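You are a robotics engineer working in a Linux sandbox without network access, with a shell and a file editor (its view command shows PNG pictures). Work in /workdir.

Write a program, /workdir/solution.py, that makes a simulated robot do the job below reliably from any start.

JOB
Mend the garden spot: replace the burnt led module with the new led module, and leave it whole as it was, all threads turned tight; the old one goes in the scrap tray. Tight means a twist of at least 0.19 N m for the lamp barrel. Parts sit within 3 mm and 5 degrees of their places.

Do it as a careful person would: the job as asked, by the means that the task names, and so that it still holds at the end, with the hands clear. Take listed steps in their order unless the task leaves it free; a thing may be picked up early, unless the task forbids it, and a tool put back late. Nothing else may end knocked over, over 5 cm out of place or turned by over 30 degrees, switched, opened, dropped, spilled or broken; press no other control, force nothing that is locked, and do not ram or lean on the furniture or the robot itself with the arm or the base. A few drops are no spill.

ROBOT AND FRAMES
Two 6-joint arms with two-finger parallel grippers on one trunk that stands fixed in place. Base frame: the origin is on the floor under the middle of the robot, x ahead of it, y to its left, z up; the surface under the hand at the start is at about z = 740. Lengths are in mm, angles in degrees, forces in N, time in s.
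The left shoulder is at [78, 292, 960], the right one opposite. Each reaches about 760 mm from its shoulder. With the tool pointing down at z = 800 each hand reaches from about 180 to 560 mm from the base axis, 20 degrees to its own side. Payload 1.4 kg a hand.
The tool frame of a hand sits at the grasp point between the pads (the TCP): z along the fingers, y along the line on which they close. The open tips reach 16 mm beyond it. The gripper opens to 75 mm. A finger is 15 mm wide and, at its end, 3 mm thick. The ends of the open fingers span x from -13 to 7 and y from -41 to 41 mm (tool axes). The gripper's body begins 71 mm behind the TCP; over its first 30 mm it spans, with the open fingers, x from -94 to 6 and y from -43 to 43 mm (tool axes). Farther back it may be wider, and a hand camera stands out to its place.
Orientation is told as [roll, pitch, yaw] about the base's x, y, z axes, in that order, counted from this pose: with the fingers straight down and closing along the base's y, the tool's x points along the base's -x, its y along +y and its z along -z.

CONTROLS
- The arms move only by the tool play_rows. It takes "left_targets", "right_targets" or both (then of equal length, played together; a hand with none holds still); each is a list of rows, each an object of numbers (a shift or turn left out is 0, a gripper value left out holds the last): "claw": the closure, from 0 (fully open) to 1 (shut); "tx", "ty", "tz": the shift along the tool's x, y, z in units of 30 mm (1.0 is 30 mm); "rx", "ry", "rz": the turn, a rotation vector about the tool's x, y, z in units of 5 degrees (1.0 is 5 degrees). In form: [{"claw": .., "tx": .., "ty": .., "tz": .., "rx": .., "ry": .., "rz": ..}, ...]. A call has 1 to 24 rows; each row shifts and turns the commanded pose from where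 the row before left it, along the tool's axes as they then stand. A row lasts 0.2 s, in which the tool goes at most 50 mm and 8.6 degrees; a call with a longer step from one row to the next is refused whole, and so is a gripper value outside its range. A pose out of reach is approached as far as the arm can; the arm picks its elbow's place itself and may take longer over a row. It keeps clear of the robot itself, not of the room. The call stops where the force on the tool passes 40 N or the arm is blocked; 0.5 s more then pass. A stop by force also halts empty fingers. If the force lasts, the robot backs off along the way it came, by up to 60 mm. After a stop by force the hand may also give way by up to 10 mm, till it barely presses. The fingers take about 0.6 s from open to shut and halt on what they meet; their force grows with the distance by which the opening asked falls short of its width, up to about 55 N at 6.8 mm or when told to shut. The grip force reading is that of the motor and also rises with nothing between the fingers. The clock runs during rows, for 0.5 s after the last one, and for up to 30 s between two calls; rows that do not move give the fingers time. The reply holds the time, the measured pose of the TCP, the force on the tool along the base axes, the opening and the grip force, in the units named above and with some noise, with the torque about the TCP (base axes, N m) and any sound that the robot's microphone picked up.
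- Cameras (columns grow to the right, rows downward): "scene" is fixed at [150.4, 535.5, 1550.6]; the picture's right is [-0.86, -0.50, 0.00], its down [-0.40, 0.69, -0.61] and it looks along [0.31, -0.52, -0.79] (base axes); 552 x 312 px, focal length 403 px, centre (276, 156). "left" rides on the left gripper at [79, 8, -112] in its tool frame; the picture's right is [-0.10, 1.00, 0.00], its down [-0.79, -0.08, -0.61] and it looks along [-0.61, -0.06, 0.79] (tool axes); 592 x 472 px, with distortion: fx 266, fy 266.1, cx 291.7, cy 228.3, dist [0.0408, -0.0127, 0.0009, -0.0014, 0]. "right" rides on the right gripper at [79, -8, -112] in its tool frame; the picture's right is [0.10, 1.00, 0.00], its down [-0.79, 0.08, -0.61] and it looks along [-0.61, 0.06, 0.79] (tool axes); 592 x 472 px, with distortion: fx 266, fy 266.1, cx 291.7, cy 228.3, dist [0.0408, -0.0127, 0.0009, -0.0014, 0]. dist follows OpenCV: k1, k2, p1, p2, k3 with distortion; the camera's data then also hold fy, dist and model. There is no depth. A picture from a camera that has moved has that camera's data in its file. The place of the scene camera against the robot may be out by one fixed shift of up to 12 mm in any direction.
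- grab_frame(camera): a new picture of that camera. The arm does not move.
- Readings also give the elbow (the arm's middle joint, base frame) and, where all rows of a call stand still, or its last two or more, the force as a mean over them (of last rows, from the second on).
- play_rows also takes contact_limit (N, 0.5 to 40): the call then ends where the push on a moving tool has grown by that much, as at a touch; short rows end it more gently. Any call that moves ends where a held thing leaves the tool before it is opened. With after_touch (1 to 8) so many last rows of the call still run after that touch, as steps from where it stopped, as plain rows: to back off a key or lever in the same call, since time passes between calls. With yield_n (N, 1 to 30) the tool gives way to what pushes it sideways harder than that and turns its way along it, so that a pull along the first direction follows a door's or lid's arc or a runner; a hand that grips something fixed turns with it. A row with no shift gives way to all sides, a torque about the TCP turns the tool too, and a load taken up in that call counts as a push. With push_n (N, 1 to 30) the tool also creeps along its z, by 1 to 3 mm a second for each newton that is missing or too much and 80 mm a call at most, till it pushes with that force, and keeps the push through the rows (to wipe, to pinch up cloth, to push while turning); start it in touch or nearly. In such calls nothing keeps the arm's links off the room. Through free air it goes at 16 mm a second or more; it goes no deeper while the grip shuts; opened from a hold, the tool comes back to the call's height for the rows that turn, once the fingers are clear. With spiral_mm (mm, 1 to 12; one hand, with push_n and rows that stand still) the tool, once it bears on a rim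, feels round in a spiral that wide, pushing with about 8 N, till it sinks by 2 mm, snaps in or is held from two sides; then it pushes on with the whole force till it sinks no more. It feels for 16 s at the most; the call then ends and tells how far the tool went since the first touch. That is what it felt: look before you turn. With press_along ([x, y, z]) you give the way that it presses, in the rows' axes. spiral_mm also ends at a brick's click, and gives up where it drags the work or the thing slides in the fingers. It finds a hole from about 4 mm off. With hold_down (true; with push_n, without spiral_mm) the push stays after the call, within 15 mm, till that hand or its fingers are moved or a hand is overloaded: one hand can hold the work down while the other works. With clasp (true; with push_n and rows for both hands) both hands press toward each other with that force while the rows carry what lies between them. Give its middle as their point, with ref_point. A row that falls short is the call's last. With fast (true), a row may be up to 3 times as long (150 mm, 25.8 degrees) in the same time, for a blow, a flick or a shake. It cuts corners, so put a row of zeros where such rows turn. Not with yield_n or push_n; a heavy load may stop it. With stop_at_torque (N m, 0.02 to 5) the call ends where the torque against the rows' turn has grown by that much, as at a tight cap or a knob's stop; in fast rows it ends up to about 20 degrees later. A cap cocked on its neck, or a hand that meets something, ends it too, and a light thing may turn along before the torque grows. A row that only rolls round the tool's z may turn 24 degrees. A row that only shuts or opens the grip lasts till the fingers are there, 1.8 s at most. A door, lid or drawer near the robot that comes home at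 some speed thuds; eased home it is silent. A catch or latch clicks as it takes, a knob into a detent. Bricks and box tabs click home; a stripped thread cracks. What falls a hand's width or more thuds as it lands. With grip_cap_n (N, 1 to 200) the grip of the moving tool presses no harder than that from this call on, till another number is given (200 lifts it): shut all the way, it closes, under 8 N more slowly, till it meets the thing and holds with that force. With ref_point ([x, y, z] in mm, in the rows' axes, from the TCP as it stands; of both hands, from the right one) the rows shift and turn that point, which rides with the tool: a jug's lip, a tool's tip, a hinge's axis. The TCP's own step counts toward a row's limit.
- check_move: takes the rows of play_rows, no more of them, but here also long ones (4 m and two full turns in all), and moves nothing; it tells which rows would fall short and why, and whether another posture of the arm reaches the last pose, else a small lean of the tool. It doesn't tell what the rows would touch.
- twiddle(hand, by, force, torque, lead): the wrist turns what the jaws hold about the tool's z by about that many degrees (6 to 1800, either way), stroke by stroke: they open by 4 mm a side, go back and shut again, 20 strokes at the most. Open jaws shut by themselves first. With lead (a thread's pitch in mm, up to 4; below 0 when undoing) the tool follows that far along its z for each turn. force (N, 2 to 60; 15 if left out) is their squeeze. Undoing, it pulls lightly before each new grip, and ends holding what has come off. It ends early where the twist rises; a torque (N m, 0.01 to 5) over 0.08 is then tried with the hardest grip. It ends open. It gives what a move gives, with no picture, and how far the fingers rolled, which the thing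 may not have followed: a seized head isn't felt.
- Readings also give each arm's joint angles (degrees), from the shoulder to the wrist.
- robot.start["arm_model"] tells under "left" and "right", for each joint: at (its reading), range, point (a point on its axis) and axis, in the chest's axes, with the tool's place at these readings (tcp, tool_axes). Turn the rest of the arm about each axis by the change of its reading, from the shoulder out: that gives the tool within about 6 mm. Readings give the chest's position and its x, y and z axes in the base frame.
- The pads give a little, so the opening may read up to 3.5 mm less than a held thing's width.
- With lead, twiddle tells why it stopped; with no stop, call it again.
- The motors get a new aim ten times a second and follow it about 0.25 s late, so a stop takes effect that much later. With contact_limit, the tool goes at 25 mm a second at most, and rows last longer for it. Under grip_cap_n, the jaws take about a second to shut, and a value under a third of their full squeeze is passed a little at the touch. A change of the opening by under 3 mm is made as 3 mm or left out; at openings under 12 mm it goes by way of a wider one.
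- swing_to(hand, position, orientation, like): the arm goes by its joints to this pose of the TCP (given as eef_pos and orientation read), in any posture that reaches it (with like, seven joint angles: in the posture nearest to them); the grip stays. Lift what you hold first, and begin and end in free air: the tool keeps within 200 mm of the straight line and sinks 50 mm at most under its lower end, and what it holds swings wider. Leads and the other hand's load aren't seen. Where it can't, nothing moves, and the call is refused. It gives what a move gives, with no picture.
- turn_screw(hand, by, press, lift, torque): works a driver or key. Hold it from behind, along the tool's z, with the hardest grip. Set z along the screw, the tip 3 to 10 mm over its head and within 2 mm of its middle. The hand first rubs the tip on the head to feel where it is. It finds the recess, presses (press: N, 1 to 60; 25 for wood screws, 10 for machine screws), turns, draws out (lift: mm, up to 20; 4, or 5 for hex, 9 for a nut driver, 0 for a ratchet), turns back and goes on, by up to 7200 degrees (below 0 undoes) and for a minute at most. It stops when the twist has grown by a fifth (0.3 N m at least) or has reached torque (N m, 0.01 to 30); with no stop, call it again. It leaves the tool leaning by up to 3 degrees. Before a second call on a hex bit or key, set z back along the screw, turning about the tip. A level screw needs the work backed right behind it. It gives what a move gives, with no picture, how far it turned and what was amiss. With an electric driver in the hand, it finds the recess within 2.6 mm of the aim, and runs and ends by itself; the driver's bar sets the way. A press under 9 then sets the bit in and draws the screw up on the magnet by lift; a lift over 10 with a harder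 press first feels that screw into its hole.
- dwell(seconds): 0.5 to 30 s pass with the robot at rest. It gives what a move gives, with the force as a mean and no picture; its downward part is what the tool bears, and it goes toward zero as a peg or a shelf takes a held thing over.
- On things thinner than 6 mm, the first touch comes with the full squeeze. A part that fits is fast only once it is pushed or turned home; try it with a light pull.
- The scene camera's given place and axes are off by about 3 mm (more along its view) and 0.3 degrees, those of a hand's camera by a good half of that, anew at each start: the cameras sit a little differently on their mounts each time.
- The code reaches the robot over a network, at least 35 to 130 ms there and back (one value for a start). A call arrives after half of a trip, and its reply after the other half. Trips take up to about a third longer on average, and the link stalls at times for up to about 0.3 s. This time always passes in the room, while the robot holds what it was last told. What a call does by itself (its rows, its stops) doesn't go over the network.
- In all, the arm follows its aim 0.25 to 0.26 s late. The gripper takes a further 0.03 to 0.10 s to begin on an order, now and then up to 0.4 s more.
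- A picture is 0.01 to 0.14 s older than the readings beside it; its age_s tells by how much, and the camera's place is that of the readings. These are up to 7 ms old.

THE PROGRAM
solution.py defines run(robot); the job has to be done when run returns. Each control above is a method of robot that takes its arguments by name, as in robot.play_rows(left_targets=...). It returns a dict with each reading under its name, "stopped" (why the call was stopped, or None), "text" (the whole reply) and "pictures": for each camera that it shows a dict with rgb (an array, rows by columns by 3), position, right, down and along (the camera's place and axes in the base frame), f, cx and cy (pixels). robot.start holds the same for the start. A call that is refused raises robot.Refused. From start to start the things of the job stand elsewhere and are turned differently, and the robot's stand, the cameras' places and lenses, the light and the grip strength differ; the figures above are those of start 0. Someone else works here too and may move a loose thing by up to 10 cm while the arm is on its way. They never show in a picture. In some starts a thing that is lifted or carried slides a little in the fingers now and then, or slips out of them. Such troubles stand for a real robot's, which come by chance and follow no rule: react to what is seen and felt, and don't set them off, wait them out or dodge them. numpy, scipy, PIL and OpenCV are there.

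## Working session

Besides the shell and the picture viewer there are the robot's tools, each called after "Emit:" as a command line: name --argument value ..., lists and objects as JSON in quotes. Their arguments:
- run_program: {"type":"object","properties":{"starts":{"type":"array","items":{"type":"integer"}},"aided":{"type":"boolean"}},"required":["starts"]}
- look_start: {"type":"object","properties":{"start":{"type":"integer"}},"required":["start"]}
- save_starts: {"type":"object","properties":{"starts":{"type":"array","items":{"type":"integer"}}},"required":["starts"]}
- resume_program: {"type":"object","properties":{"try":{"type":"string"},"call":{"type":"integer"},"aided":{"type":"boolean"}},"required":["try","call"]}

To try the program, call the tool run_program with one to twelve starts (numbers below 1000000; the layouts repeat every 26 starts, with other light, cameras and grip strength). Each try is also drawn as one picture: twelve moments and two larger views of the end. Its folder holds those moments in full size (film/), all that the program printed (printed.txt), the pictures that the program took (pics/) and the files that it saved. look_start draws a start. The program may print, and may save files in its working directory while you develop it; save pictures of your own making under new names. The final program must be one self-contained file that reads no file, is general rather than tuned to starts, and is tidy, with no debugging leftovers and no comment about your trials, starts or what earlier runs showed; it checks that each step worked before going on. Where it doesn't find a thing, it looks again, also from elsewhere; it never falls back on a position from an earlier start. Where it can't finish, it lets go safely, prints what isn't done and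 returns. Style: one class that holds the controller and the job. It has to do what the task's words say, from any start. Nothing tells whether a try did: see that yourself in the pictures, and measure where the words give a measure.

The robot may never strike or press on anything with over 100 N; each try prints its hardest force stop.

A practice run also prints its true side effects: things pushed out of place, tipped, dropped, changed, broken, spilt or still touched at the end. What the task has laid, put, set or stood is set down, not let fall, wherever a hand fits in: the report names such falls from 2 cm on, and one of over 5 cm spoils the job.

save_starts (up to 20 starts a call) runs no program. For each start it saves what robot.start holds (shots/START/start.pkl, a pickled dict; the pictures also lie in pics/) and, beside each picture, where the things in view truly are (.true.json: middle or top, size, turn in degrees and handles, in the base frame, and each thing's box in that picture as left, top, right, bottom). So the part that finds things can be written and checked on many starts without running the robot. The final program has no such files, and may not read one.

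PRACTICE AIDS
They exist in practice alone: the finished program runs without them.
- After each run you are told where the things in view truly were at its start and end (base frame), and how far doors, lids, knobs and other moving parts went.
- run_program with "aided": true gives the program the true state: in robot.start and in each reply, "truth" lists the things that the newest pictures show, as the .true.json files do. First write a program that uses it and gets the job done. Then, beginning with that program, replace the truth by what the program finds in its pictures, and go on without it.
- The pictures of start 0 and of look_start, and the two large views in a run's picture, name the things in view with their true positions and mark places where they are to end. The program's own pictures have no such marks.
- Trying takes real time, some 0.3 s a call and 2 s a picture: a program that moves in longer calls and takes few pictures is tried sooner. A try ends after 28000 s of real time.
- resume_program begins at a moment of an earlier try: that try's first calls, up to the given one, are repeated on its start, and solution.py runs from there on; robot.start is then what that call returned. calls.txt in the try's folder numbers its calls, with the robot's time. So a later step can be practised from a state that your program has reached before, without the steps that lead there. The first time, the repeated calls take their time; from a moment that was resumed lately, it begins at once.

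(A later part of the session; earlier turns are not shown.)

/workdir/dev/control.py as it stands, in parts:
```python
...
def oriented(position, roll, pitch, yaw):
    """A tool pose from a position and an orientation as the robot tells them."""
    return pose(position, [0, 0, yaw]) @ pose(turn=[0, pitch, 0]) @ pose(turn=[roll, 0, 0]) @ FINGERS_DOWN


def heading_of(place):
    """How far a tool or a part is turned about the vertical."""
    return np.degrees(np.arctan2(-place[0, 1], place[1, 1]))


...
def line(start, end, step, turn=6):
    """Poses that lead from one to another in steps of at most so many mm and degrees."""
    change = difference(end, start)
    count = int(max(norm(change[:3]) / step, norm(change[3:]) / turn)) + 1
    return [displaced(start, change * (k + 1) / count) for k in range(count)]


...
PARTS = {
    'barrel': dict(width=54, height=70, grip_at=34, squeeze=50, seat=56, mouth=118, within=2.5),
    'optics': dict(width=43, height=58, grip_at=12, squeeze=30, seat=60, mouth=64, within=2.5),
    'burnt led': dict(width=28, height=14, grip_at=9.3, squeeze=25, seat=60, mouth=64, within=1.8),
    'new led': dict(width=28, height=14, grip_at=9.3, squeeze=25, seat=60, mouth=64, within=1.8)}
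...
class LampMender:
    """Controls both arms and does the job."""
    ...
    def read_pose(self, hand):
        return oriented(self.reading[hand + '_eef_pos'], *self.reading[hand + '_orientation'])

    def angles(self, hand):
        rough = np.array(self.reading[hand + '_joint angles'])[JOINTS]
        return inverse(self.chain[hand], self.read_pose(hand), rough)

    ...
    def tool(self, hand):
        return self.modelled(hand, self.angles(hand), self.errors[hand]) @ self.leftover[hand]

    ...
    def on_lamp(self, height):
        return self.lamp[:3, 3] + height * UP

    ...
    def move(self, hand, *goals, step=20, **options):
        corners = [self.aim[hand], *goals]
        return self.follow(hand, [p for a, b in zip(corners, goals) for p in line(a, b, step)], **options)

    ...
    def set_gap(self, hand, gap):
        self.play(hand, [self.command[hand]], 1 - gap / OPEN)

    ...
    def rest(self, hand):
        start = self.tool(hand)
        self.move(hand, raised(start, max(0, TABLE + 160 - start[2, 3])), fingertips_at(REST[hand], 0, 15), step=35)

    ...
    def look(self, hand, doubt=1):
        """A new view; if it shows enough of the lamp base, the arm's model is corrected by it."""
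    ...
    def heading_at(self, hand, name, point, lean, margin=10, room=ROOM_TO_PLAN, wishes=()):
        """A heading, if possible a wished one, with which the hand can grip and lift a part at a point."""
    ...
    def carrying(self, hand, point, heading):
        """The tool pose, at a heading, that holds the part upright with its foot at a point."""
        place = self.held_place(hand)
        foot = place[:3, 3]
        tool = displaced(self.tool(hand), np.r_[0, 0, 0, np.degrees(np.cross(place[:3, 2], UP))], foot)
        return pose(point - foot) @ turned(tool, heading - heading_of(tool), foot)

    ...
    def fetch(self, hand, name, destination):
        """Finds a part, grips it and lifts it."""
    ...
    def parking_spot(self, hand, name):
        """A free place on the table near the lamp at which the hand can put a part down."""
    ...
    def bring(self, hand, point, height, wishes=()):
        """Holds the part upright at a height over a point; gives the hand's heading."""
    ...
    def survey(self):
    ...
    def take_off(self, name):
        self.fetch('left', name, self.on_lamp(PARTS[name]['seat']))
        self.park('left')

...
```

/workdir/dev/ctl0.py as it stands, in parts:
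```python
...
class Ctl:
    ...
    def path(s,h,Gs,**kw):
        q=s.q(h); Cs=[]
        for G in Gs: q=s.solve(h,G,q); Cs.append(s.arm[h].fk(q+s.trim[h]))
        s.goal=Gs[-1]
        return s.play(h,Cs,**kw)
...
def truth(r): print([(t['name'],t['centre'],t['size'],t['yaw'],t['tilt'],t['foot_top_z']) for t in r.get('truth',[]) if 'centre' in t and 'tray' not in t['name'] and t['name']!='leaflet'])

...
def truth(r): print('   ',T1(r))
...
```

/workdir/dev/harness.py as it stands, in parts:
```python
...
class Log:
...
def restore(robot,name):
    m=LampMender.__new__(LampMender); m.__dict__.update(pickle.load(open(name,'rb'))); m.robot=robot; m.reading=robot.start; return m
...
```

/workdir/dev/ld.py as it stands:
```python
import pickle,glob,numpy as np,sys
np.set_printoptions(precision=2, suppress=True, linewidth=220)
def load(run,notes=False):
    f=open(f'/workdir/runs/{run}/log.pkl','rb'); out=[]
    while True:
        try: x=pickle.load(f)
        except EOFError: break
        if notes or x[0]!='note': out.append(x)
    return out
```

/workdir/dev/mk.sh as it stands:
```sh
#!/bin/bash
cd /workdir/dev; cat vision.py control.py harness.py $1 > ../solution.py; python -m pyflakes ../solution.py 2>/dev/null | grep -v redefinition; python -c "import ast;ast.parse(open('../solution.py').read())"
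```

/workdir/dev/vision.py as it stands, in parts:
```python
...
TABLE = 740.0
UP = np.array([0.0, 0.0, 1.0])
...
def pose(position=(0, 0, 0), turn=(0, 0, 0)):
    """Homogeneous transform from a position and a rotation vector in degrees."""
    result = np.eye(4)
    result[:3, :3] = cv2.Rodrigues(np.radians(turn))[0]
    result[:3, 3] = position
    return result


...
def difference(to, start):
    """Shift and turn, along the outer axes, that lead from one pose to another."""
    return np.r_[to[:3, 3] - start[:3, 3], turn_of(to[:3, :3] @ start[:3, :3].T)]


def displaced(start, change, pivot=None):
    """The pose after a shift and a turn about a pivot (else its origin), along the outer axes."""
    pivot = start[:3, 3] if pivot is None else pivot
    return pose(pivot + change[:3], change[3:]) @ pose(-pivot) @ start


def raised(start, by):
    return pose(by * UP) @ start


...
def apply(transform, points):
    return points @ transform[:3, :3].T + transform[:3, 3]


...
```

Emit:
run_program --starts '[2004,200,201,202,203,204,205,206,207,208,209,210]' --aided true

```text
start 2004: the program ran to its end; ended at 627 s after 388 calls; force stops 0; side effects: none; picture: runs/033_start2004/film.png
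truly, at the start (base frame, mm): led module middle [497.0, 335.0, 751.0], turned -51.0 degrees; daylight lens middle [460.0, 43.0, 842.0], turned -90.0 degrees; honeycomb louvre middle [460.0, 43.0, 852.0], turned -90.0 degrees; lamp barrel middle [460.0, 43.0, 827.0], turned -90.0 degrees; scrap tray top [473.0, -274.0, 744.0], turned -116.0 degrees; spares tray middle [497.0, 335.0, 747.0], turned -51.0 degrees; scrap tray middle [473.0, -274.0, 754.0], turned -116.0 degrees
truly, at the end (base frame, mm): daylight lens middle [460.0, 44.0, 842.0], turned -83.0 degrees; honeycomb louvre middle [461.0, 44.0, 852.0], turned -83.0 degrees; lamp barrel middle [460.0, 43.0, 827.0], turned -46.0 degrees; burnt led module middle [476.0, -275.0, 751.0], turned -128.0 degrees; scrap tray top [473.0, -274.0, 744.0], turned -116.0 degrees; scrap tray middle [473.0, -274.0, 754.0], turned -116.0 degrees; spares tray middle [497.0, 335.0, 747.0], turned -51.0 degrees
ENDED 388 | feel 0 lineup- 1 sink- 0 ground- 0 none 1 ['The lamp is mended.']

start 200: the program ran to its end; ended at 629 s after 398 calls; force stops 0; side effects: none; picture: runs/033_start200/film.png
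truly, at the start (base frame, mm): led module middle [376.0, 218.0, 751.0], turned -84.0 degrees; honeycomb louvre middle [410.0, -57.0, 852.0], turned -90.0 degrees; lamp barrel middle [410.0, -57.0, 827.0], turned -90.0 degrees; scrap tray top [356.0, -374.0, 744.0], turned -96.0 degrees; spares tray middle [376.0, 218.0, 747.0], turned -84.0 degrees; scrap tray middle [356.0, -374.0, 754.0], turned -96.0 degrees; leaflet middle [651.0, 19.0, 873.0], turned -87.0 degrees
truly, at the end (base frame, mm): daylight lens middle [409.0, -56.0, 842.0], turned -89.0 degrees; honeycomb louvre middle [409.0, -56.0, 852.0], turned -89.0 degrees; lamp barrel middle [410.0, -57.0, 827.0], turned -40.0 degrees; burnt led module middle [359.0, -376.0, 751.0], turned -140.0 degrees; scrap tray top [356.0, -374.0, 744.0], turned -96.0 degrees; scrap tray middle [356.0, -374.0, 754.0], turned -96.0 degrees; spares tray middle [376.0, 218.0, 747.0], turned -84.0 degrees
ENDED 398 | feel 0 lineup- 0 sink- 0 ground- 0 none 1 ['The lamp is mended.']

start 201: the program ran to its end; ended at 643 s after 420 calls; force stops 0; side effects: none; picture: runs/033_start201/film.png
truly, at the start (base frame, mm): led module middle [426.0, 290.0, 751.0], turned -96.0 degrees; honeycomb louvre middle [460.0, 93.0, 852.0], turned -90.0 degrees; lamp barrel middle [460.0, 93.0, 827.0], turned -90.0 degrees; scrap tray top [443.0, -121.0, 744.0], turned -94.0 degrees; spares tray middle [426.0, 290.0, 747.0], turned -96.0 degrees; scrap tray middle [443.0, -121.0, 754.0], turned -94.0 degrees
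truly, at the end (base frame, mm): daylight lens middle [459.0, 93.0, 842.0], turned -90.0 degrees; honeycomb louvre middle [459.0, 93.0, 852.0], turned -90.0 degrees; lamp barrel middle [460.0, 93.0, 827.0], turned -48.0 degrees; burnt led module middle [448.0, -124.0, 751.0], turned -109.0 degrees; scrap tray top [443.0, -121.0, 744.0], turned -94.0 degrees; spares tray middle [426.0, 290.0, 747.0], turned -96.0 degrees; scrap tray middle [443.0, -121.0, 754.0], turned -94.0 degrees
ENDED 420 | feel 0 lineup- 0 sink- 2 ground- 0 none 4 ['The lamp is mended.']

start 202: the program ran to its end; ended at 675 s after 422 calls; force stops 0; side effects: none; picture: runs/033_start202/film.png
truly, at the start (base frame, mm): led module middle [329.0, 256.0, 751.0], turned -84.0 degrees; daylight lens middle [360.0, -7.0, 842.0], turned -90.0 degrees; honeycomb louvre middle [360.0, -7.0, 852.0], turned -90.0 degrees; lamp barrel middle [360.0, -7.0, 827.0], turned -90.0 degrees; scrap tray top [317.0, -239.0, 744.0], turned -103.0 degrees; scrap tray middle [317.0, -239.0, 754.0], turned -103.0 degrees; spares tray middle [329.0, 256.0, 747.0], turned -84.0 degrees; leaflet middle [604.0, -54.0, 873.0], turned -89.0 degrees
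truly, at the end (base frame, mm): daylight lens middle [361.0, -8.0, 842.0], turned -93.0 degrees; honeycomb louvre middle [361.0, -8.0, 852.0], turned -93.0 degrees; lamp barrel middle [360.0, -7.0, 827.0], turned -142.0 degrees; burnt led module middle [320.0, -240.0, 751.0], turned -84.0 degrees; scrap tray top [317.0, -239.0, 744.0], turned -103.0 degrees; scrap tray middle [317.0, -239.0, 754.0], turned -103.0 degrees; spares tray middle [329.0, 256.0, 747.0], turned -84.0 degrees
ENDED 422 | feel 0 lineup- 0 sink- 1 ground- 0 none 2 ['Trouble: the burnt led slipped out of the fingers.', 'The lamp is mended.']

start 203: the program ran to its end; ended at 614 s after 380 calls; force stops 0; side effects: none; picture: runs/033_start203/film.png
truly, at the start (base frame, mm): led module middle [422.0, 355.0, 751.0], turned -123.0 degrees; honeycomb louvre middle [460.0, 93.0, 852.0], turned -90.0 degrees; lamp barrel middle [460.0, 93.0, 827.0], turned -90.0 degrees; scrap tray top [459.0, -191.0, 744.0], turned -87.0 degrees; spares tray middle [422.0, 355.0, 747.0], turned -123.0 degrees; scrap tray middle [459.0, -191.0, 754.0], turned -87.0 degrees
truly, at the end (base frame, mm): daylight lens middle [461.0, 93.0, 842.0], turned -97.0 degrees; honeycomb louvre middle [461.0, 93.0, 852.0], turned -98.0 degrees; lamp barrel middle [460.0, 93.0, 827.0], turned -138.0 degrees; burnt led module middle [466.0, -191.0, 751.0], turned -121.0 degrees; scrap tray top [459.0, -191.0, 744.0], turned -87.0 degrees; spares tray middle [422.0, 355.0, 747.0], turned -123.0 degrees; scrap tray middle [459.0, -191.0, 754.0], turned -87.0 degrees
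ENDED 380 | feel 0 lineup- 0 sink- 0 ground- 0 none 1 ['The lamp is mended.']

start 204: the program ran to its end; ended at 639 s after 392 calls; force stops 0; side effects: none; picture: runs/033_start204/film.png
truly, at the start (base frame, mm): led module middle [317.0, 331.0, 751.0], turned -108.0 degrees; daylight lens middle [360.0, 43.0, 842.0], turned -90.0 degrees; honeycomb louvre middle [360.0, 43.0, 852.0], turned -90.0 degrees; lamp barrel middle [360.0, 43.0, 827.0], turned -90.0 degrees; scrap tray top [327.0, -254.0, 744.0], turned -112.0 degrees; spares tray middle [317.0, 331.0, 747.0], turned -108.0 degrees; scrap tray middle [327.0, -254.0, 754.0], turned -112.0 degrees; leaflet middle [607.0, 132.0, 873.0], turned -92.0 degrees
truly, at the end (base frame, mm): daylight lens middle [360.0, 44.0, 842.0], turned -89.0 degrees; honeycomb louvre middle [360.0, 44.0, 852.0], turned -89.0 degrees; lamp barrel middle [360.0, 43.0, 827.0], turned 36.0 degrees; burnt led module middle [333.0, -256.0, 751.0], turned -157.0 degrees; scrap tray top [327.0, -254.0, 744.0], turned -112.0 degrees; scrap tray middle [327.0, -254.0, 754.0], turned -112.0 degrees; spares tray middle [317.0, 331.0, 747.0], turned -108.0 degrees; leaflet middle [607.0, 132.0, 873.0], turned -92.0 degrees
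ENDED 392 | feel 0 lineup- 1 sink- 0 ground- 0 none 1 ['The lamp is mended.']

start 205: the program ran to its end; ended at 640 s after 388 calls; force stops 0; side effects: none; picture: runs/033_start205/film.png
truly, at the start (base frame, mm): led module middle [421.0, 216.0, 751.0], turned -77.0 degrees; lamp barrel middle [460.0, -7.0, 827.0], turned -90.0 degrees; scrap tray top [520.0, -318.0, 744.0], turned -121.0 degrees; spares tray middle [421.0, 216.0, 747.0], turned -77.0 degrees; scrap tray middle [520.0, -318.0, 754.0], turned -121.0 degrees
truly, at the end (base frame, mm): daylight lens middle [460.0, -6.0, 842.0], turned -83.0 degrees; honeycomb louvre middle [460.0, -6.0, 852.0], turned -79.0 degrees; lamp barrel middle [460.0, -7.0, 827.0], turned -40.0 degrees; burnt led module middle [523.0, -320.0, 751.0], turned -130.0 degrees; scrap tray top [520.0, -318.0, 744.0], turned -121.0 degrees; spares tray middle [421.0, 216.0, 747.0], turned -77.0 degrees; scrap tray middle [520.0, -318.0, 754.0], turned -121.0 degrees
ENDED 388 | feel 0 lineup- 0 sink- 0 ground- 0 none 1 ['The lamp is mended.']

start 206: the program ran to its end; ended at 632 s after 405 calls; force stops 0; side effects: none; picture: runs/033_start206/film.png
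truly, at the start (base frame, mm): led module middle [387.0, 317.0, 751.0], turned -112.0 degrees; honeycomb louvre middle [410.0, 43.0, 852.0], turned -90.0 degrees; lamp barrel middle [410.0, 43.0, 827.0], turned -90.0 degrees; scrap tray top [404.0, -143.0, 744.0], turned -83.0 degrees; scrap tray middle [404.0, -143.0, 754.0], turned -83.0 degrees; spares tray middle [387.0, 317.0, 747.0], turned -112.0 degrees; leaflet middle [665.0, 10.0, 873.0], turned -90.0 degrees
truly, at the end (base frame, mm): daylight lens middle [410.0, 44.0, 842.0], turned -90.0 degrees; honeycomb louvre middle [409.0, 44.0, 852.0], turned -90.0 degrees; lamp barrel middle [410.0, 43.0, 827.0], turned 174.0 degrees; burnt led module middle [407.0, -143.0, 751.0], turned -110.0 degrees; scrap tray top [404.0, -143.0, 744.0], turned -83.0 degrees; spares tray middle [387.0, 317.0, 747.0], turned -112.0 degrees; scrap tray middle [404.0, -143.0, 754.0], turned -83.0 degrees
ENDED 405 | feel 0 lineup- 2 sink- 0 ground- 0 none 5 ['The lamp is mended.']

start 207: the program ran to its end; ended at 617 s after 386 calls; force stops 0; side effects: none; picture: runs/033_start207/film.png
truly, at the start (base frame, mm): led module middle [499.0, 301.0, 751.0], turned -101.0 degrees; daylight lens middle [410.0, -7.0, 842.0], turned -90.0 degrees; honeycomb louvre middle [410.0, -7.0, 852.0], turned -90.0 degrees; lamp barrel middle [410.0, -7.0, 827.0], turned -90.0 degrees; scrap tray top [438.0, -341.0, 744.0], turned -66.0 degrees; scrap tray middle [438.0, -341.0, 754.0], turned -66.0 degrees; spares tray middle [499.0, 301.0, 747.0], turned -101.0 degrees; leaflet middle [652.0, -6.0, 873.0], turned -88.0 degrees
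truly, at the end (base frame, mm): daylight lens middle [410.0, -7.0, 842.0], turned -88.0 degrees; honeycomb louvre middle [410.0, -6.0, 852.0], turned -88.0 degrees; lamp barrel middle [410.0, -7.0, 827.0], turned -63.0 degrees; burnt led module middle [443.0, -342.0, 751.0], turned -137.0 degrees; scrap tray top [438.0, -341.0, 744.0], turned -66.0 degrees; scrap tray middle [438.0, -341.0, 754.0], turned -66.0 degrees; spares tray middle [499.0, 301.0, 747.0], turned -101.0 degrees
ENDED 386 | feel 0 lineup- 1 sink- 0 ground- 0 none 1 ['The lamp is mended.']

start 208: the program ran to its end; ended at 609 s after 387 calls; force stops 0; side effects: none; picture: runs/033_start208/film.png
truly, at the start (base frame, mm): led module middle [516.0, 367.0, 751.0], turned -92.0 degrees; honeycomb louvre middle [510.0, 93.0, 852.0], turned -90.0 degrees; lamp barrel middle [510.0, 93.0, 827.0], turned -90.0 degrees; scrap tray top [457.0, -204.0, 744.0], turned -96.0 degrees; scrap tray middle [457.0, -204.0, 754.0], turned -96.0 degrees; spares tray middle [516.0, 367.0, 747.0], turned -92.0 degrees
truly, at the end (base frame, mm): daylight lens middle [511.0, 93.0, 842.0], turned -90.0 degrees; honeycomb louvre middle [511.0, 93.0, 852.0], turned -90.0 degrees; lamp barrel middle [510.0, 93.0, 827.0], turned -47.0 degrees; burnt led module middle [462.0, -206.0, 751.0], turned -118.0 degrees; scrap tray top [457.0, -204.0, 744.0], turned -96.0 degrees; scrap tray middle [457.0, -204.0, 754.0], turned -96.0 degrees; spares tray middle [516.0, 367.0, 747.0], turned -92.0 degrees
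ENDED 387 | feel 0 lineup- 0 sink- 0 ground- 0 none 5 ['The lamp is mended.']

start 209: the program ran to its end; ended at 617 s after 386 calls; force stops 0; side effects: none; picture: runs/033_start209/film.png
truly, at the start (base frame, mm): led module middle [379.0, 380.0, 751.0], turned -58.0 degrees; daylight lens middle [360.0, 93.0, 842.0], turned -90.0 degrees; honeycomb louvre middle [360.0, 93.0, 852.0], turned -90.0 degrees; lamp barrel middle [360.0, 93.0, 827.0], turned -90.0 degrees; scrap tray top [400.0, -119.0, 744.0], turned -89.0 degrees; scrap tray middle [400.0, -119.0, 754.0], turned -89.0 degrees; spares tray middle [379.0, 380.0, 747.0], turned -58.0 degrees; leaflet middle [593.0, 124.0, 873.0], turned -89.0 degrees
truly, at the end (base frame, mm): daylight lens middle [360.0, 94.0, 842.0], turned -96.0 degrees; honeycomb louvre middle [360.0, 94.0, 852.0], turned -97.0 degrees; lamp barrel middle [360.0, 93.0, 827.0], turned -46.0 degrees; burnt led module middle [405.0, -118.0, 751.0], turned -118.0 degrees; scrap tray top [400.0, -119.0, 744.0], turned -89.0 degrees; spares tray middle [379.0, 380.0, 747.0], turned -58.0 degrees; scrap tray middle [400.0, -119.0, 754.0], turned -89.0 degrees; leaflet middle [593.0, 124.0, 873.0], turned -89.0 degrees
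ENDED 386 | feel 0 lineup- 0 sink- 0 ground- 0 none 1 ['The lamp is mended.']

start 210: the program ran to its end; ended at 618 s after 394 calls; force stops 0; side effects: none; picture: runs/033_start210/film.png
truly, at the start (base frame, mm): led module middle [497.0, 335.0, 751.0], turned -51.0 degrees; daylight lens middle [460.0, 43.0, 842.0], turned -90.0 degrees; honeycomb louvre middle [460.0, 43.0, 852.0], turned -90.0 degrees; lamp barrel middle [460.0, 43.0, 827.0], turned -90.0 degrees; scrap tray top [473.0, -274.0, 744.0], turned -116.0 degrees; spares tray middle [497.0, 335.0, 747.0], turned -51.0 degrees; scrap tray middle [473.0, -274.0, 754.0], turned -116.0 degrees
truly, at the end (base frame, mm): daylight lens middle [461.0, 44.0, 842.0], turned -84.0 degrees; honeycomb louvre middle [461.0, 44.0, 852.0], turned -84.0 degrees; lamp barrel middle [460.0, 43.0, 827.0], turned -52.0 degrees; burnt led module middle [476.0, -276.0, 751.0], turned -127.0 degrees; scrap tray top [473.0, -274.0, 744.0], turned -116.0 degrees; scrap tray middle [473.0, -274.0, 754.0], turned -116.0 degrees; spares tray middle [497.0, 335.0, 747.0], turned -51.0 degrees
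ENDED 394 | feel 0 lineup- 2 sink- 0 ground- 0 none 1 ['The lamp is mended.']
```

```bash
cd /workdir/dev; python g3.py 033 | grep -B1 '#' | cut -c1-150; grep -n -B16 -A30 "Trouble" ../runs/033_start202/trace.txt | cut -c1-200; echo; grep -n -A22 "^> lift" ../runs/033_start2004/trace.txt | sed -n 25,40p | cut -c1-170
```

```text
130-   look #163 right 426 0.89  at [ 1.1  1.5 85. ]/0.4 surprise [ 0.7  1.5 -0.7  0.2  0.2  0.2] F [0.1, -1.5, 1.6] gap 50.1
131-   settle 3 [ 0.2  0.9 -0.   0.2 -0.   0.2]
132-   look #168 right 427 0.92  at [ 0.6  0.6 85.2]/0.4 surprise [ 0.4 -0.3 -0.1  0.2  0.1  0. ] F [-1.4, -1.2, -0.5] gap 50.1
133-> lift (right) t=295 #169
134-      truth burnt[359, -8, 818] t0 y-90|
135-      truth burnt[359, -7, 840] t0 y-90|
136-   glide [34.] [-0.2  0.2 -0.6 -0.1  0.1  0.1]
137-   look #173 right 440 0.93  at [ -0.6  -0.6 117.4]/0.3 surprise [-0.5 -1.2 -0.9 -0.  -0.  -0.2] F [1.8, 0.2, -0.3] gap 26.9
138-   measure burnt led [-1.  -0.8 93.7]/0.2 66 0.78 [-0.1 -0.   1.3  0.3 -0.2  0. ]
139-> find_tray (right,[ 332.38 -238.31  744.  ]) t=299 #173
140-      truth burnt[326, -127, 747] t0 y-65|
141-      #174 play_rows ['heard: thud'] stopped in row 11 (right hand): the held thing left the tool; the commanded pose is now th
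142-   look #176 right 261 0.9  at [ -36.7 -161.5  149.3]/0.6 surprise [ 0.7  1.5 -2.4  0.7 -0.3  0.3] F [0.7, -0.8, 0.2] gap 0.0
143-   spot_tray ({}) -> [ 328.35 -232.59  744.  ]
144-> set_down (right,[ 328.35 -232.59  744.  ],red) t=304 #176
145-   look #179 right 195 0.89  at [ -41.4 -225.6   68.9]/0.6 surprise [ 1.2  3.2  4.3 -0.8  0.2 -0.3] F [0.6, 0.3, 0.0] gap 0.0
146:Trouble: the burnt led slipped out of the fingers.
147-> start_over () t=310 #180
148-SAVED c182.pkl at 182
149-> scrap_burnt_led () t=312 #182
150-> locate (right,burnt led,[ 328.54 -228.73  740.  ]) t=313 #183
151-   look #186 right 199 0.89  at [ -57.5 -231.3  123.3]/0.7 surprise [-0.1 -1.1 -3.   0.6  0.1  0.1] F [1.8, 0.6, -0.5] gap 50.1
152-   measure burnt led None 1 0.02 [-2.   3.5 -0.  -0.  -0.  -0. ]
153-   measure burnt led [ -35.5 -120.3    1.9]/0.0 22 0.79 [-1.3 -1.2 -0.1  0.  -0.   0. ]
154-> grip (right,burnt led,[ 328.35 -232.59  744.  ]) t=316 #186
155-   lean_for (right,burnt led,[ 335.14 -123.24  741.89],[ 328.35 -232.59  744.  ]) -> 0
156-   look #190 right 146 0.99  at [ -35.3 -119.6   50.2]/0.4 surprise [ 0.9  0.2  1.7 -0.4  0.1  0.1] F [-1.2, 0.0, 0.9] gap 50.1
157-   measure burnt led [ -35.4 -119.6    1.9]/0.2 89 0.97 [ 0.1  0.7 -0.   0.1 -0.1  0. ]
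158-   glide [16 11] [-0.5 -0.6  0.2 -0.   0.2 -0. ]
159-   look #194 right 122 0.98  at [ -35.8 -120.3   38.2]/0.2 surprise [ 0.2 -0.1 -0.1 -0.1 -0.  -0. ] F [-0.3, -1.0, 0.0] gap 50.1
160-   measure burnt led [ -35.5 -119.6    1.9]/0.3 94 0.95 [-0.  -0.  -0.   0.  -0.1 -0. ]
161-   glide [7 3 0] [ 0.5  0.4 -0.3 -0.  -0.1  0. ]
162-   look #199 right 100 0.93  at [ -35.  -119.9   26.9]/0.2 surprise [-0.  -0.7  0.   0.2 -0.  -0.1] F [0.2, 0.2, 1.2] gap 50.1
163-   measure burnt led [ -35.3 -119.5    1.5]/0.5 101 0.95 [ 0.2  0.1 -0.4  0.2 -0.1  0. ]
164-      truth burnt[326, -128, 747] t0 y-65|
165-> lift (right) t=333 #200
166-      truth burnt[326, -128, 756] t0 y-65|
167-      truth burnt[325, -128, 767] t0 y-65|
168-   glide [22.] [-0.3 -0.6 -1.6 -0.1  0.1 -0.1]
169-      truth burnt[326, -128, 767] t0 y-65|
170-   look #204 right 131 0.96  at [ -35.7 -120.3   44.3]/0.5 surprise [ 0.3  0.6 -2.5  0.2 -0.6  0.2] F [0.7, 0.5, -1.0] gap 26.6
171-   measure burnt led [ -35.  -119.8   19.3]/0.9 79 0.92 [-0.1 -0.1 -0.  -0.3  0.  -0. ]
172-> find_tray (right,[ 328.35 -232.59  744.  ]) t=337 #204
173-      truth burnt[307, -240, 891] t0 y-85|
174-      truth burnt[306, -240, 891] t0 y-85|
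175-   look #207 right 206 0.91 NOT LOCATED at [ -55.8 -232.1  165.8]/0.2 surprise [-0.  -0.1 -0.   0.  -0.  -0. ] F [0.8, 0.9, -0.6] gap 26.6
176-   spot_tray ({}) -> [ 329.21 -233.34  744.  ]

93:> lift (left) t=243 #134
94-      truth lens[463, 43, 850] t1 y-90| louvre[463, 44, 861] t1 y-90| reflector[462, 43, 827] t1 y-90|
95-      truth lens[462, 44, 872] t1 y-90| louvre[463, 44, 883] t1 y-90| reflector[462, 43, 849] t1 y-90|
96-   glide [34.] [ 0.9  0.1 -2.9  0.1  0.2  0.2]
97-   look #138 left 383 0.95  at [ -0.6   1.8 116.7]/14.8 surprise [-1.  -0.4 -1.2 -0.1 -0.2 -0.1] F [0.4, -0.4, -1.4] gap 42.4
98-   measure optics [ 0.1  1.1 91.6]/1.2 175 0.96 [-0.5  0.   1.7 -0.9  0.9 -0. ]
99-   parking_spot (left,optics) -> [416. 184. 740.]
100-> set_down (left,[416. 184. 740.],green) t=248 #138
101-      truth lens[427, 173, 822] t1 y-71| louvre[428, 173, 833] t1 y-70| reflector[427, 174, 799] t1 y-67|
102-      truth lens[428, 173, 822] t1 y-71|
103-   look #141 left 193 0.91  at [-35.  131.   64.9]/15.4 surprise [ 1.8  0.   0.9 -0.8 -0.5 -0.5] F [0.7, -0.6, 0.0] gap 41.2
104-   measure optics [-35.7 131.2  40. ]/0.4 176 0.97 [-1.9  0.6  0.2  0.6  0.5 -0. ]
105-   surrounded_by ({},green,[416. 184. 740.],33.50) -> True
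106-      truth lens[428, 174, 804] t1 y-70| louvre[428, 174, 814] t1 y-70| reflector[427, 174, 780] t1 y-67|
107-      truth lens[429, 173, 793] t1 y-70| louvre[429, 173, 804] t1 y-70| reflector[429, 174, 770] t1 y-67|
108-   glide [20 10] [ 0.4  0.4  0.6 -0.1 -0.  -0.1]
```

```bash
cd /workdir/dev; cat > g5.py <<'E'
# changes of the gap or grip force while something is held
import sys,glob,os,pickle,numpy as np
def each(path):
    with open(path,'rb') as f:
        while True:
            try: yield pickle.load(f)
            except EOFError: return
for d in sorted(sum([glob.glob('/workdir/runs/%s*'%a) for a in sys.argv[1:]],[])):
    n=0; last={}; out=[]
    for name,kw,r in each(d+'/log.pkl'):
        if name in('note','start'): continue
        n+=1
        if name=='grab_frame': continue
        for h in('left','right'):
            g,f=r[h+'_finger_gap'],r[h+'_grasp_force']
            rows=kw.get(h+'_targets') or [{}]
            if 'claw' in rows[0]: last[h]=(g,f) if rows[0]['claw']==1 else None; continue
            if last.get(h) and 'stop_at_torque' not in kw:
                if abs(g-last[h][0])>0.7 or abs(f-last[h][1])>5: out.append('#%d %s %d rows: %.1f/%.0f > %.1f/%.0f z%.0f'%(n,h[0],len(rows),*last[h],g,f,r[h+'_eef_pos'][2]))
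                last[h]=(g,f)
    if out: print(os.path.basename(d),' | '.join(out))
E
python g5.py 028 029 030 033 | cut -c1-260
```

```text
029_start19 #56 l 21 rows: 53.1/26 > 52.8/31 z844 | #384 l 2 rows: 53.4/25 > 53.1/32 z845
029_start23 #53 l 21 rows: 53.6/28 > 52.8/27 z842
029_start25 #53 l 21 rows: 53.7/28 > 52.7/29 z845
030_start101 #52 l 21 rows: 53.4/27 > 52.6/29 z846 | #395 l 2 rows: 53.4/26 > 52.6/25 z844
030_start102 #75 l 21 rows: 52.9/26 > 52.9/32 z847 | #79 l 21 rows: 53.2/26 > 52.9/32 z846
030_start105 #247 l 6 rows: 41.1/26 > 41.1/32 z778
030_start109 #70 l 21 rows: 53.6/30 > 52.8/27 z841
033_start2004 #139 l 15 rows: 42.4/28 > 41.2/26 z804
033_start202 #174 r 18 rows: 26.9/22 > 11.2/0 z894 | #175 r 1 rows: 11.2/0 > 0.0/7 z893
033_start206 #57 l 21 rows: 53.5/26 > 52.8/31 z844 | #289 l 1 rows: 42.0/26 > 41.8/32 z827
033_start207 #53 l 21 rows: 53.7/30 > 52.8/30 z844
033_start208 #377 l 2 rows: 53.6/27 > 52.8/27 z846
033_start209 #81 l 21 rows: 53.3/26 > 52.9/32 z846
```

```bash
cd /workdir/dev; python - <<'E'
from ld import *
L=load('033_start2004')
for n in (134,135,136,139,140,142,143,144):
    name,kw,r=L[n]
    print(n,name,r['clock'],r['left_finger_gap'],r['left_grasp_force'],r['left_contact_force'],r['left_eef_pos'],[(t['name'].split()[-1],t['centre'],t['tilt'],t['yaw']) for t in r.get('truth',[]) if any(s in t['name'] for s in('lens','louvre','refl'))])
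print([round(np.linalg.norm([w['tx'],w['ty'],w['tz']])*30) for w in L[139][1]['left_targets']])
print([round(np.linalg.norm([w['rx'],w['ry'],w['rz']])*5) for w in L[139][1]['left_targets']])
E
ls ../runs/033_start2004/*.pkl; python ov.py 033_start2004 138 141 -s 3 --crop 200 120 400 340
```

```text
134 play_rows 243.2 42.4 27.5 [0.0, -1.3, 2.1] [462.7, 48.7, 825.1] [('reflector', [461.0, 44.0, 819.0], 0, -90.0), ('lens', [461.0, 44.0, 842.0], 0, -91.0), ('louvre', [462.0, 44.0, 853.0], 0, -90.0)]
135 play_rows 245.0 42.4 27.3 [0.2, 0.2, -1.2] [464.1, 48.1, 833.8] [('reflector', [462.0, 43.0, 827.0], 1, -90.0), ('lens', [463.0, 43.0, 850.0], 1, -90.0), ('louvre', [463.0, 44.0, 861.0], 1, -90.0)]
136 play_rows 246.6 42.4 27.3 [-0.8, -0.3, -0.4] [463.7, 48.7, 856.2] [('reflector', [462.0, 43.0, 849.0], 1, -90.0), ('lens', [462.0, 44.0, 872.0], 1, -90.0), ('louvre', [463.0, 44.0, 883.0], 1, -90.0)]
139 play_rows 252.0 41.2 26.5 [-0.1, -0.5, 0.3] [428.2, 176.4, 803.6] [('reflector', [427.0, 174.0, 799.0], 1, -67.0), ('lens', [427.0, 173.0, 822.0], 1, -71.0), ('louvre', [428.0, 173.0, 833.0], 1, -70.0)]
140 dwell 253.2 41.2 26.1 [0.7, -0.6, 0.0] [428.5, 176.1, 803.5] [('reflector', [427.0, 174.0, 799.0], 1, -67.0), ('lens', [428.0, 173.0, 822.0], 1, -71.0), ('louvre', [428.0, 173.0, 833.0], 1, -70.0)]
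142 play_rows 255.4 41.2 25.9 [0.2, -0.5, -0.2] [428.7, 176.9, 784.8] [('reflector', [427.0, 174.0, 780.0], 1, -67.0), ('lens', [428.0, 174.0, 804.0], 1, -70.0), ('louvre', [428.0, 174.0, 814.0], 1, -70.0)]
143 play_rows 256.8 41.2 26.2 [-1.3, 1.0, 0.5] [429.6, 176.1, 774.2] [('reflector', [429.0, 174.0, 770.0], 1, -67.0), ('lens', [429.0, 173.0, 793.0], 1, -70.0), ('louvre', [429.0, 173.0, 804.0], 1, -70.0)]
144 play_rows 258.8 41.2 25.8 [-3.3, 0.6, 1.5] [428.7, 176.2, 763.4] [('reflector', [428.0, 174.0, 759.0], 1, -67.0), ('lens', [428.0, 174.0, 782.0], 1, -70.0), ('louvre', [428.0, 174.0, 793.0], 1, -70.0)]
[10, 0, 19, 19, 19, 19, 19, 19, 19, 0, 17, 17, 17, 17, 0]
[0, 0, 2, 2, 2, 2, 2, 2, 2, 0, 0, 0, 0, 0, 0]
../runs/033_start2004/c120.pkl
../runs/033_start2004/c148.pkl
../runs/033_start2004/c188.pkl
../runs/033_start2004/c235.pkl
../runs/033_start2004/c274.pkl
../runs/033_start2004/c322.pkl
../runs/033_start2004/c39.pkl
../runs/033_start2004/log.pkl
138 age 0.089
141 age 0.115
```

View /workdir/pics/z.png

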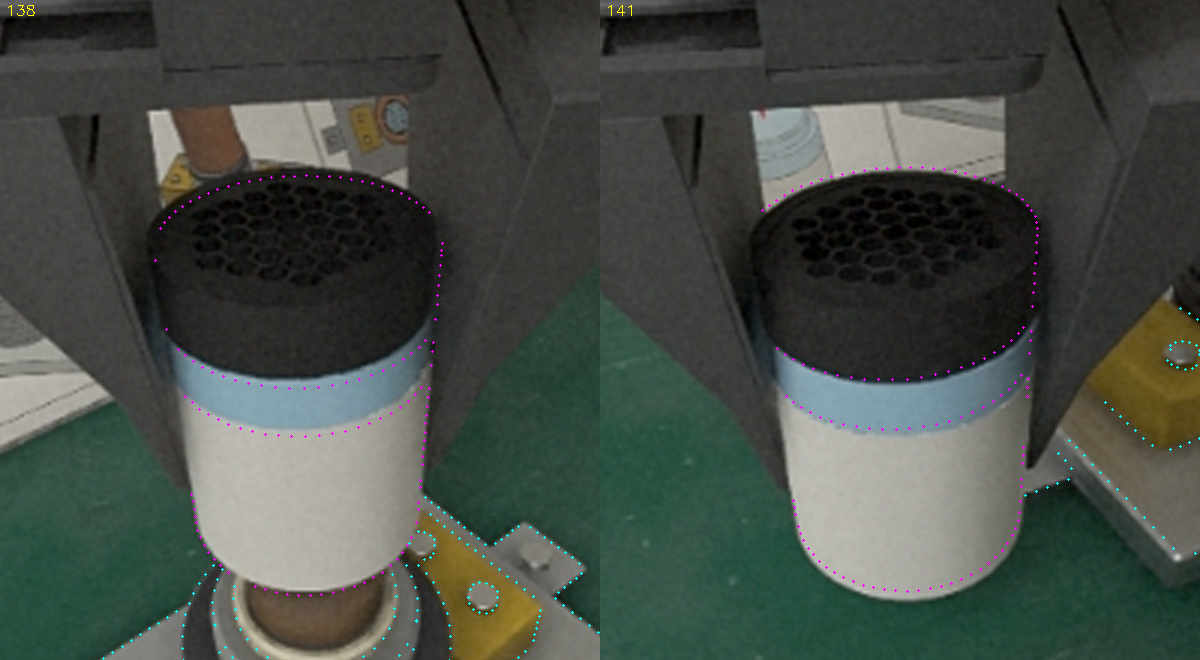

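```bash
cd /workdir/dev; cat > x8.py <<'E'
def state(m,tag):
    r=m.reading; T=m.robot.truth; tool=m.tool('left')
    print(tag,'t=%.1f gap %.1f f %.0f'%(r['clock'],r['left_finger_gap'],r['left_grasp_force']),'head %.0f'%heading_of(tool),' '.join('%s%s t%d y%d'%(k.split()[-1][:4],apply(inv(tool),np.array(T[k]['centre'])).round(0),T[k]['tilt'],T[k]['yaw']) for k in('beam reflector','daylight lens','honeycomb louvre')),file=OUT)
def run(robot):
    global OUT
    OUT=sys.stdout; sys.stdout=open('trace.txt','w')
    robot=Log(robot); m=restore(robot,'/workdir/runs/033_start2004/c120.pkl')
    m.fetch('left','optics',m.on_lamp(60)); state(m,'lifted')
    a=m.tool('left'); spot=m.parking_spot('left','optics'); h=m.heading_at('left','optics',spot,m.lean)
    b=m.carrying('left',spot+104*UP,h); a=raised(a,10)
    for k in range(6):
        for p in line(a,b,55):
            ok=m.move('left',p); state(m,'%d'%k)
            if not ok: return
        a,b=b,a
E
./mk.sh x8.py
```

```text
(no output)
```

Emit:
resume_program --try "033_start2004" --call 120 --aided true

```text
start 2004: the program ran to its end; ended at 271 s after 36 calls; force stops 0; side effects: spot cone is still touched; spot lens is still touched; picture: runs/034_start2004/film.png
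truly, at the start (base frame, mm): led module middle [497.0, 335.0, 751.0], turned -51.0 degrees; daylight lens middle [460.0, 43.0, 842.0], turned -90.0 degrees; honeycomb louvre middle [460.0, 43.0, 852.0], turned -90.0 degrees; lamp barrel middle [460.0, 43.0, 827.0], turned -90.0 degrees; scrap tray top [473.0, -274.0, 744.0], turned -116.0 degrees; spares tray middle [497.0, 335.0, 747.0], turned -51.0 degrees; scrap tray middle [473.0, -274.0, 754.0], turned -116.0 degrees
truly, at the end (base frame, mm): led module middle [497.0, 335.0, 751.0], turned -51.0 degrees; beam reflector middle [465.0, 47.0, 861.0], turned -79.0 degrees; daylight lens middle [465.0, 47.0, 884.0], turned -84.0 degrees; honeycomb louvre middle [465.0, 47.0, 894.0], turned -84.0 degrees; lamp barrel middle [351.0, 82.0, 775.0], turned -50.0 degrees; burnt led module middle [460.0, 43.0, 807.0], turned -90.0 degrees; scrap tray top [473.0, -274.0, 744.0], turned -116.0 degrees; leaflet middle [713.0, -11.0, 873.0], turned -90.0 degrees; spares tray middle [497.0, 335.0, 747.0], turned -51.0 degrees; scrap tray middle [473.0, -274.0, 754.0], turned -116.0 degrees
lifted t=248.0 gap 42.4 f 28 head -32 refl[-13.  -4.  12.] t1 y-90 lens[-20.  -3. -10.] t1 y-90 louv[-22.  -3. -21.] t1 y-91
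0 t=249.9 gap 42.4 f 27 head -28 refl[-14.  -5.  11.] t1 y-85 lens[-21.  -4. -11.] t1 y-86 louv[-23.  -4. -22.] t1 y-86
0 t=251.1 gap 42.0 f 26 head -23 refl[-16.  -6.  10.] t1 y-77 lens[-21.  -4. -12.] t1 y-79 louv[-24.  -4. -22.] t1 y-80
0 t=252.3 gap 42.0 f 27 head -18 refl[-16.  -7.  11.] t0 y-72 lens[-21.  -6. -12.] t0 y-74 louv[-24.  -6. -22.] t0 y-75
1 t=254.0 gap 41.6 f 28 head -22 refl[-14.  -4.  10.] t1 y-73 lens[-20.  -3. -12.] t1 y-77 louv[-23.  -3. -22.] t1 y-78
1 t=255.2 gap 41.6 f 28 head -27 refl[-13.  -3.  10.] t1 y-77 lens[-20.  -3. -12.] t1 y-81 louv[-23.  -2. -22.] t1 y-82
1 t=256.4 gap 41.6 f 28 head -31 refl[-13.  -2.  11.] t1 y-81 lens[-20.  -2. -11.] t1 y-85 louv[-22.  -1. -21.] t1 y-86
2 t=257.6 gap 41.6 f 28 head -27 refl[-13.  -5.  10.] t1 y-78 lens[-19.  -4. -12.] t1 y-82 louv[-22.  -4. -21.] t1 y-82
2 t=258.9 gap 41.6 f 28 head -23 refl[-13.  -5.  11.] t1 y-73 lens[-20.  -6. -12.] t1 y-77 louv[-22.  -4. -22.] t1 y-78
2 t=260.1 gap 41.6 f 28 head -18 refl[-14.  -6.  10.] t1 y-68 lens[-20.  -7. -12.] t1 y-72 louv[-23.  -5. -22.] t1 y-73
3 t=261.3 gap 41.6 f 28 head -22 refl[-14.  -4.  10.] t1 y-73 lens[-20.  -4. -12.] t1 y-77 louv[-23.  -4. -22.] t1 y-78
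3 t=262.5 gap 41.6 f 28 head -27 refl[-13.  -3.  10.] t1 y-77 lens[-20.  -3. -12.] t1 y-81 louv[-23.  -2. -22.] t1 y-82
3 t=263.7 gap 41.6 f 28 head -31 refl[-12.  -2.  11.] t1 y-81 lens[-19.  -2. -11.] t1 y-85 louv[-22.  -2. -22.] t1 y-86
4 t=264.9 gap 41.2 f 26 head -27 refl[-12.  -4.  11.] t1 y-76 lens[-19.  -5. -11.] t1 y-80 louv[-22.  -4. -22.] t1 y-81
4 t=266.1 gap 41.2 f 26 head -23 refl[-13.  -6.  11.] t1 y-71 lens[-20.  -6. -11.] t1 y-76 louv[-22.  -5. -22.] t1 y-76
4 t=267.3 gap 41.2 f 26 head -17 refl[-14.  -7.  10.] t0 y-66 lens[-20.  -6. -12.] t0 y-71 louv[-23.  -6. -22.] t0 y-71
5 t=268.5 gap 41.2 f 26 head -22 refl[-13.  -5.  11.] t1 y-71 lens[-20.  -4. -12.] t1 y-75 louv[-23.  -3. -22.] t1 y-76
5 t=269.8 gap 41.2 f 26 head -27 refl[-13.  -4.  11.] t1 y-75 lens[-20.  -3. -12.] t1 y-80 louv[-22.  -2. -22.] t1 y-80
5 t=270.9 gap 41.2 f 26 head -31 refl[-12.  -2.  11.] t1 y-79 lens[-19.  -2. -11.] t1 y-84 louv[-22.  -2. -22.] t1 y-84
```

```bash
cd /workdir/dev; cat > x9.py <<'E'
def state(r,tag):
    T={t['name']:t for t in r['truth'] if 'centre' in t}; tool=oriented(r['left_eef_pos'],*r['left_orientation'])
    print(tag,'t=%.1f gap %.1f f %.0f'%(r['clock'],r['left_finger_gap'],r['left_grasp_force']),r['left_eef_pos'],r['left_orientation'],' '.join('%s%s t%d y%d'%(k.split()[-1][:4],apply(inv(tool),np.array(T[k]['centre'])).round(0),T[k]['tilt'],T[k]['yaw']) for k in('beam reflector','daylight lens','honeycomb louvre') if k in T),r['stopped'])
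def run(robot):
    r=robot.dwell(seconds=0.5); state(r,'start')
    tool=oriented(r['left_eef_pos'],*r['left_orientation'])
    way=line(tool,raised(tool,10),20)+line(raised(tool,10),displaced(tool,np.array([-35,128,10,0,0,20.])),19)
    for a,b in zip([tool]+way,way):
        step=difference(inv(a)@b,np.eye(4))/np.repeat([30,5],3)
        r=robot.play_rows(left_targets=[dict(zip(('tx','ty','tz','rx','ry','rz'),step.tolist()))]); state(r,'row')
E
./mk.sh x9.py
```

```text
(no output)
```

Emit:
resume_program --try "032_start2004" --call 139 --aided true

```text
start 2004: the program ran to its end; ended at 257 s after 9 calls; force stops 0; side effects: spot louvre is still touched; picture: runs/035_start2004/film.png
truly, at the start (base frame, mm): led module middle [497.0, 335.0, 751.0], turned -51.0 degrees; daylight lens middle [460.0, 43.0, 842.0], turned -90.0 degrees; honeycomb louvre middle [460.0, 43.0, 852.0], turned -90.0 degrees; lamp barrel middle [460.0, 43.0, 827.0], turned -90.0 degrees; scrap tray top [473.0, -274.0, 744.0], turned -116.0 degrees; spares tray middle [497.0, 335.0, 747.0], turned -51.0 degrees; scrap tray middle [473.0, -274.0, 754.0], turned -116.0 degrees
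truly, at the end (base frame, mm): led module middle [497.0, 335.0, 751.0], turned -51.0 degrees; beam reflector middle [398.0, 84.0, 769.0], turned -175.0 degrees; daylight lens middle [368.0, 227.0, 750.0], turned 165.0 degrees; honeycomb louvre middle [425.0, 173.0, 861.0], turned -68.0 degrees; lamp barrel middle [350.0, 82.0, 775.0], turned -51.0 degrees; burnt led module middle [460.0, 43.0, 807.0], turned -90.0 degrees; scrap tray top [473.0, -274.0, 744.0], turned -116.0 degrees; spares tray middle [497.0, 335.0, 747.0], turned -51.0 degrees; scrap tray middle [473.0, -274.0, 754.0], turned -116.0 degrees; leaflet middle [713.0, -11.0, 873.0], turned -90.0 degrees
start t=249.7 gap 42.4 f 27 [461.5, 49.2, 856.9] [0.0, -12.1, -32.4] refl[-3. -6.  6.] t0 y-90 lens[ -8.  -6. -17.] t0 y-90 louv[-10.  -6. -27.] t0 y-90 None
row t=250.5 gap 42.4 f 26 [461.6, 48.8, 865.1] [0.0, -12.2, -32.4] refl[-3. -6.  6.] t0 y-90 lens[ -8.  -6. -17.] t0 y-90 louv[-10.  -6. -26.] t0 y-90 None
row t=251.3 gap 42.4 f 27 [452.4, 69.4, 866.6] [-0.1, -10.7, -29.9] refl[-3. -5.  6.] t1 y-88 lens[ -8.  -6. -16.] t1 y-88 louv[-10.  -6. -27.] t1 y-88 None
row t=252.1 gap 43.2 f 0 [447.6, 87.1, 867.1] [0.0, -10.8, -27.2] refl[ 8. -7. 50.] t19 y-79 lens[10. -2. 24.] t12 y-97 louv[-1. -5. 10.] t9 y-83 None
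row t=253.4 gap 42.0 f 29 [443.9, 104.5, 868.2] [0.0, -11.4, -24.1] refl[ 52. -37.  91.] t93 y-175 lens[140.  81.  92.] t0 y165 louv[-0. -5.  9.] t10 y-80 None
row t=254.2 gap 42.0 f 29 [437.9, 122.9, 868.0] [0.0, -11.0, -21.5] refl[ 41. -51.  93.] t93 y-175 lens[124.  71.  96.] t0 y165 louv[-1. -4.  9.] t10 y-77 None
row t=255.0 gap 42.0 f 28 [433.1, 141.5, 868.3] [-0.1, -11.2, -18.6] refl[ 34. -66.  95.] t93 y-175 lens[110.  60.  99.] t0 y165 louv[-1. -5. 10.] t10 y-75 None
row t=255.8 gap 42.0 f 29 [427.9, 158.7, 868.6] [0.3, -11.0, -15.9] refl[ 27. -81.  96.] t93 y-175 lens[ 98.  49. 102.] t0 y165 louv[-1. -4.  9.] t10 y-72 None
row t=256.6 gap 42.0 f 29 [423.5, 177.0, 869.3] [0.1, -11.1, -12.7] refl[ 24. -97.  97.] t93 y-175 lens[ 87.  36. 105.] t0 y165 louv[-1. -4.  9.] t10 y-68 None
```

```bash
cd /workdir/dev; cat > x10.py <<'E'
import random
def run(robot):
    out=sys.stdout; sys.stdout=open('trace.txt','w')
    robot=Log(robot); m=LampMender(robot); rnd=random.Random(int(abs(robot.start['left_eef_pos'][0]*1000+robot.start['right_eef_pos'][1]*10)))
    inner=robot.r; arm=[None]
    class Drop:
        start=inner.start; Refused=inner.Refused
        def __getattr__(s,name):
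            def call(**kw):
                rows=kw.get('left_targets')
                if name=='play_rows' and arm[0] and rows and len(rows)>8:
                    moving=[i for i,w in enumerate(rows[:-3]) if abs(w['tx'])+abs(w['ty'])+abs(w['tz'])>0.1]
                    k=rnd.choice(moving); rows=[dict(w) for w in rows[:k+3]]; rows[k]['claw']=1-(PARTS[arm[0]]['width']+4)/75
                    arm[0]=None; r=inner.play_rows(left_targets=rows); s.where='row %d/%d'%(k,len(kw['left_targets'])); raise RuntimeError('dropped')
                return getattr(inner,name)(**kw)
            return call
    d=robot.r=Drop()
    def drop(name,to,height):
        m.fetch('left',name,m.on_lamp(PARTS[name]['seat'])); arm[0]=name
        try: m.bring('left',to(),height)
        except RuntimeError: pass
        m.reading=robot.dwell(seconds=3); m.held={}
        m.command['left']=m.read_pose('left'); m.aim['left']=m.tool('left'); m.target['left']=m.angles('left'); m.trim['left']*=0
        hand=m.tool('left')[:3,3]-m.lamp[:3,3]
        m.set_gap('left',75); m.rest('left'); m.look('left'); m.reading=robot.dwell(seconds=1); robot.grab_frame(camera='scene')
        T=robot.truth; keys={'optics':('beam reflector','daylight lens','honeycomb louvre'),'barrel':('lamp barrel',),'new led':('led module',)}[name]
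        print(name,d.where,'hand',hand.round(),' '.join('%s%s t%d'%(k.split()[-1][:4],(np.array(T[k]['centre'])-np.r_[lamp,740]).round(),T[k]['tilt']) for k in keys),file=out)
        t=T[keys[0]]; m.places[name]=pose(np.r_[np.array(t['centre'][:2])-lamp+m.lamp[:2,3],TABLE])
        return t
    m.survey(); lamp=np.array(robot.truth['lamp barrel']['centre'][:2])
    try:
        t=drop('new led',lambda:m.on_lamp(0)+[-110,60,0],36)
        if t['tilt']<5: drop('new led',lambda:m.on_lamp(0)+[0,220,0],36)
        del m.places['new led']
    except Exception as e: print('led',repr(e),file=out)
    t=drop('barrel',lambda:m.parking_spot('left','barrel'),36)
    if norm(np.array(t['centre'][:2])-lamp)<8: m.take_off('barrel')
    drop('optics',lambda:m.parking_spot('left','optics'),36)
E
./mk.sh x10.py
```

```text
(no output)
```

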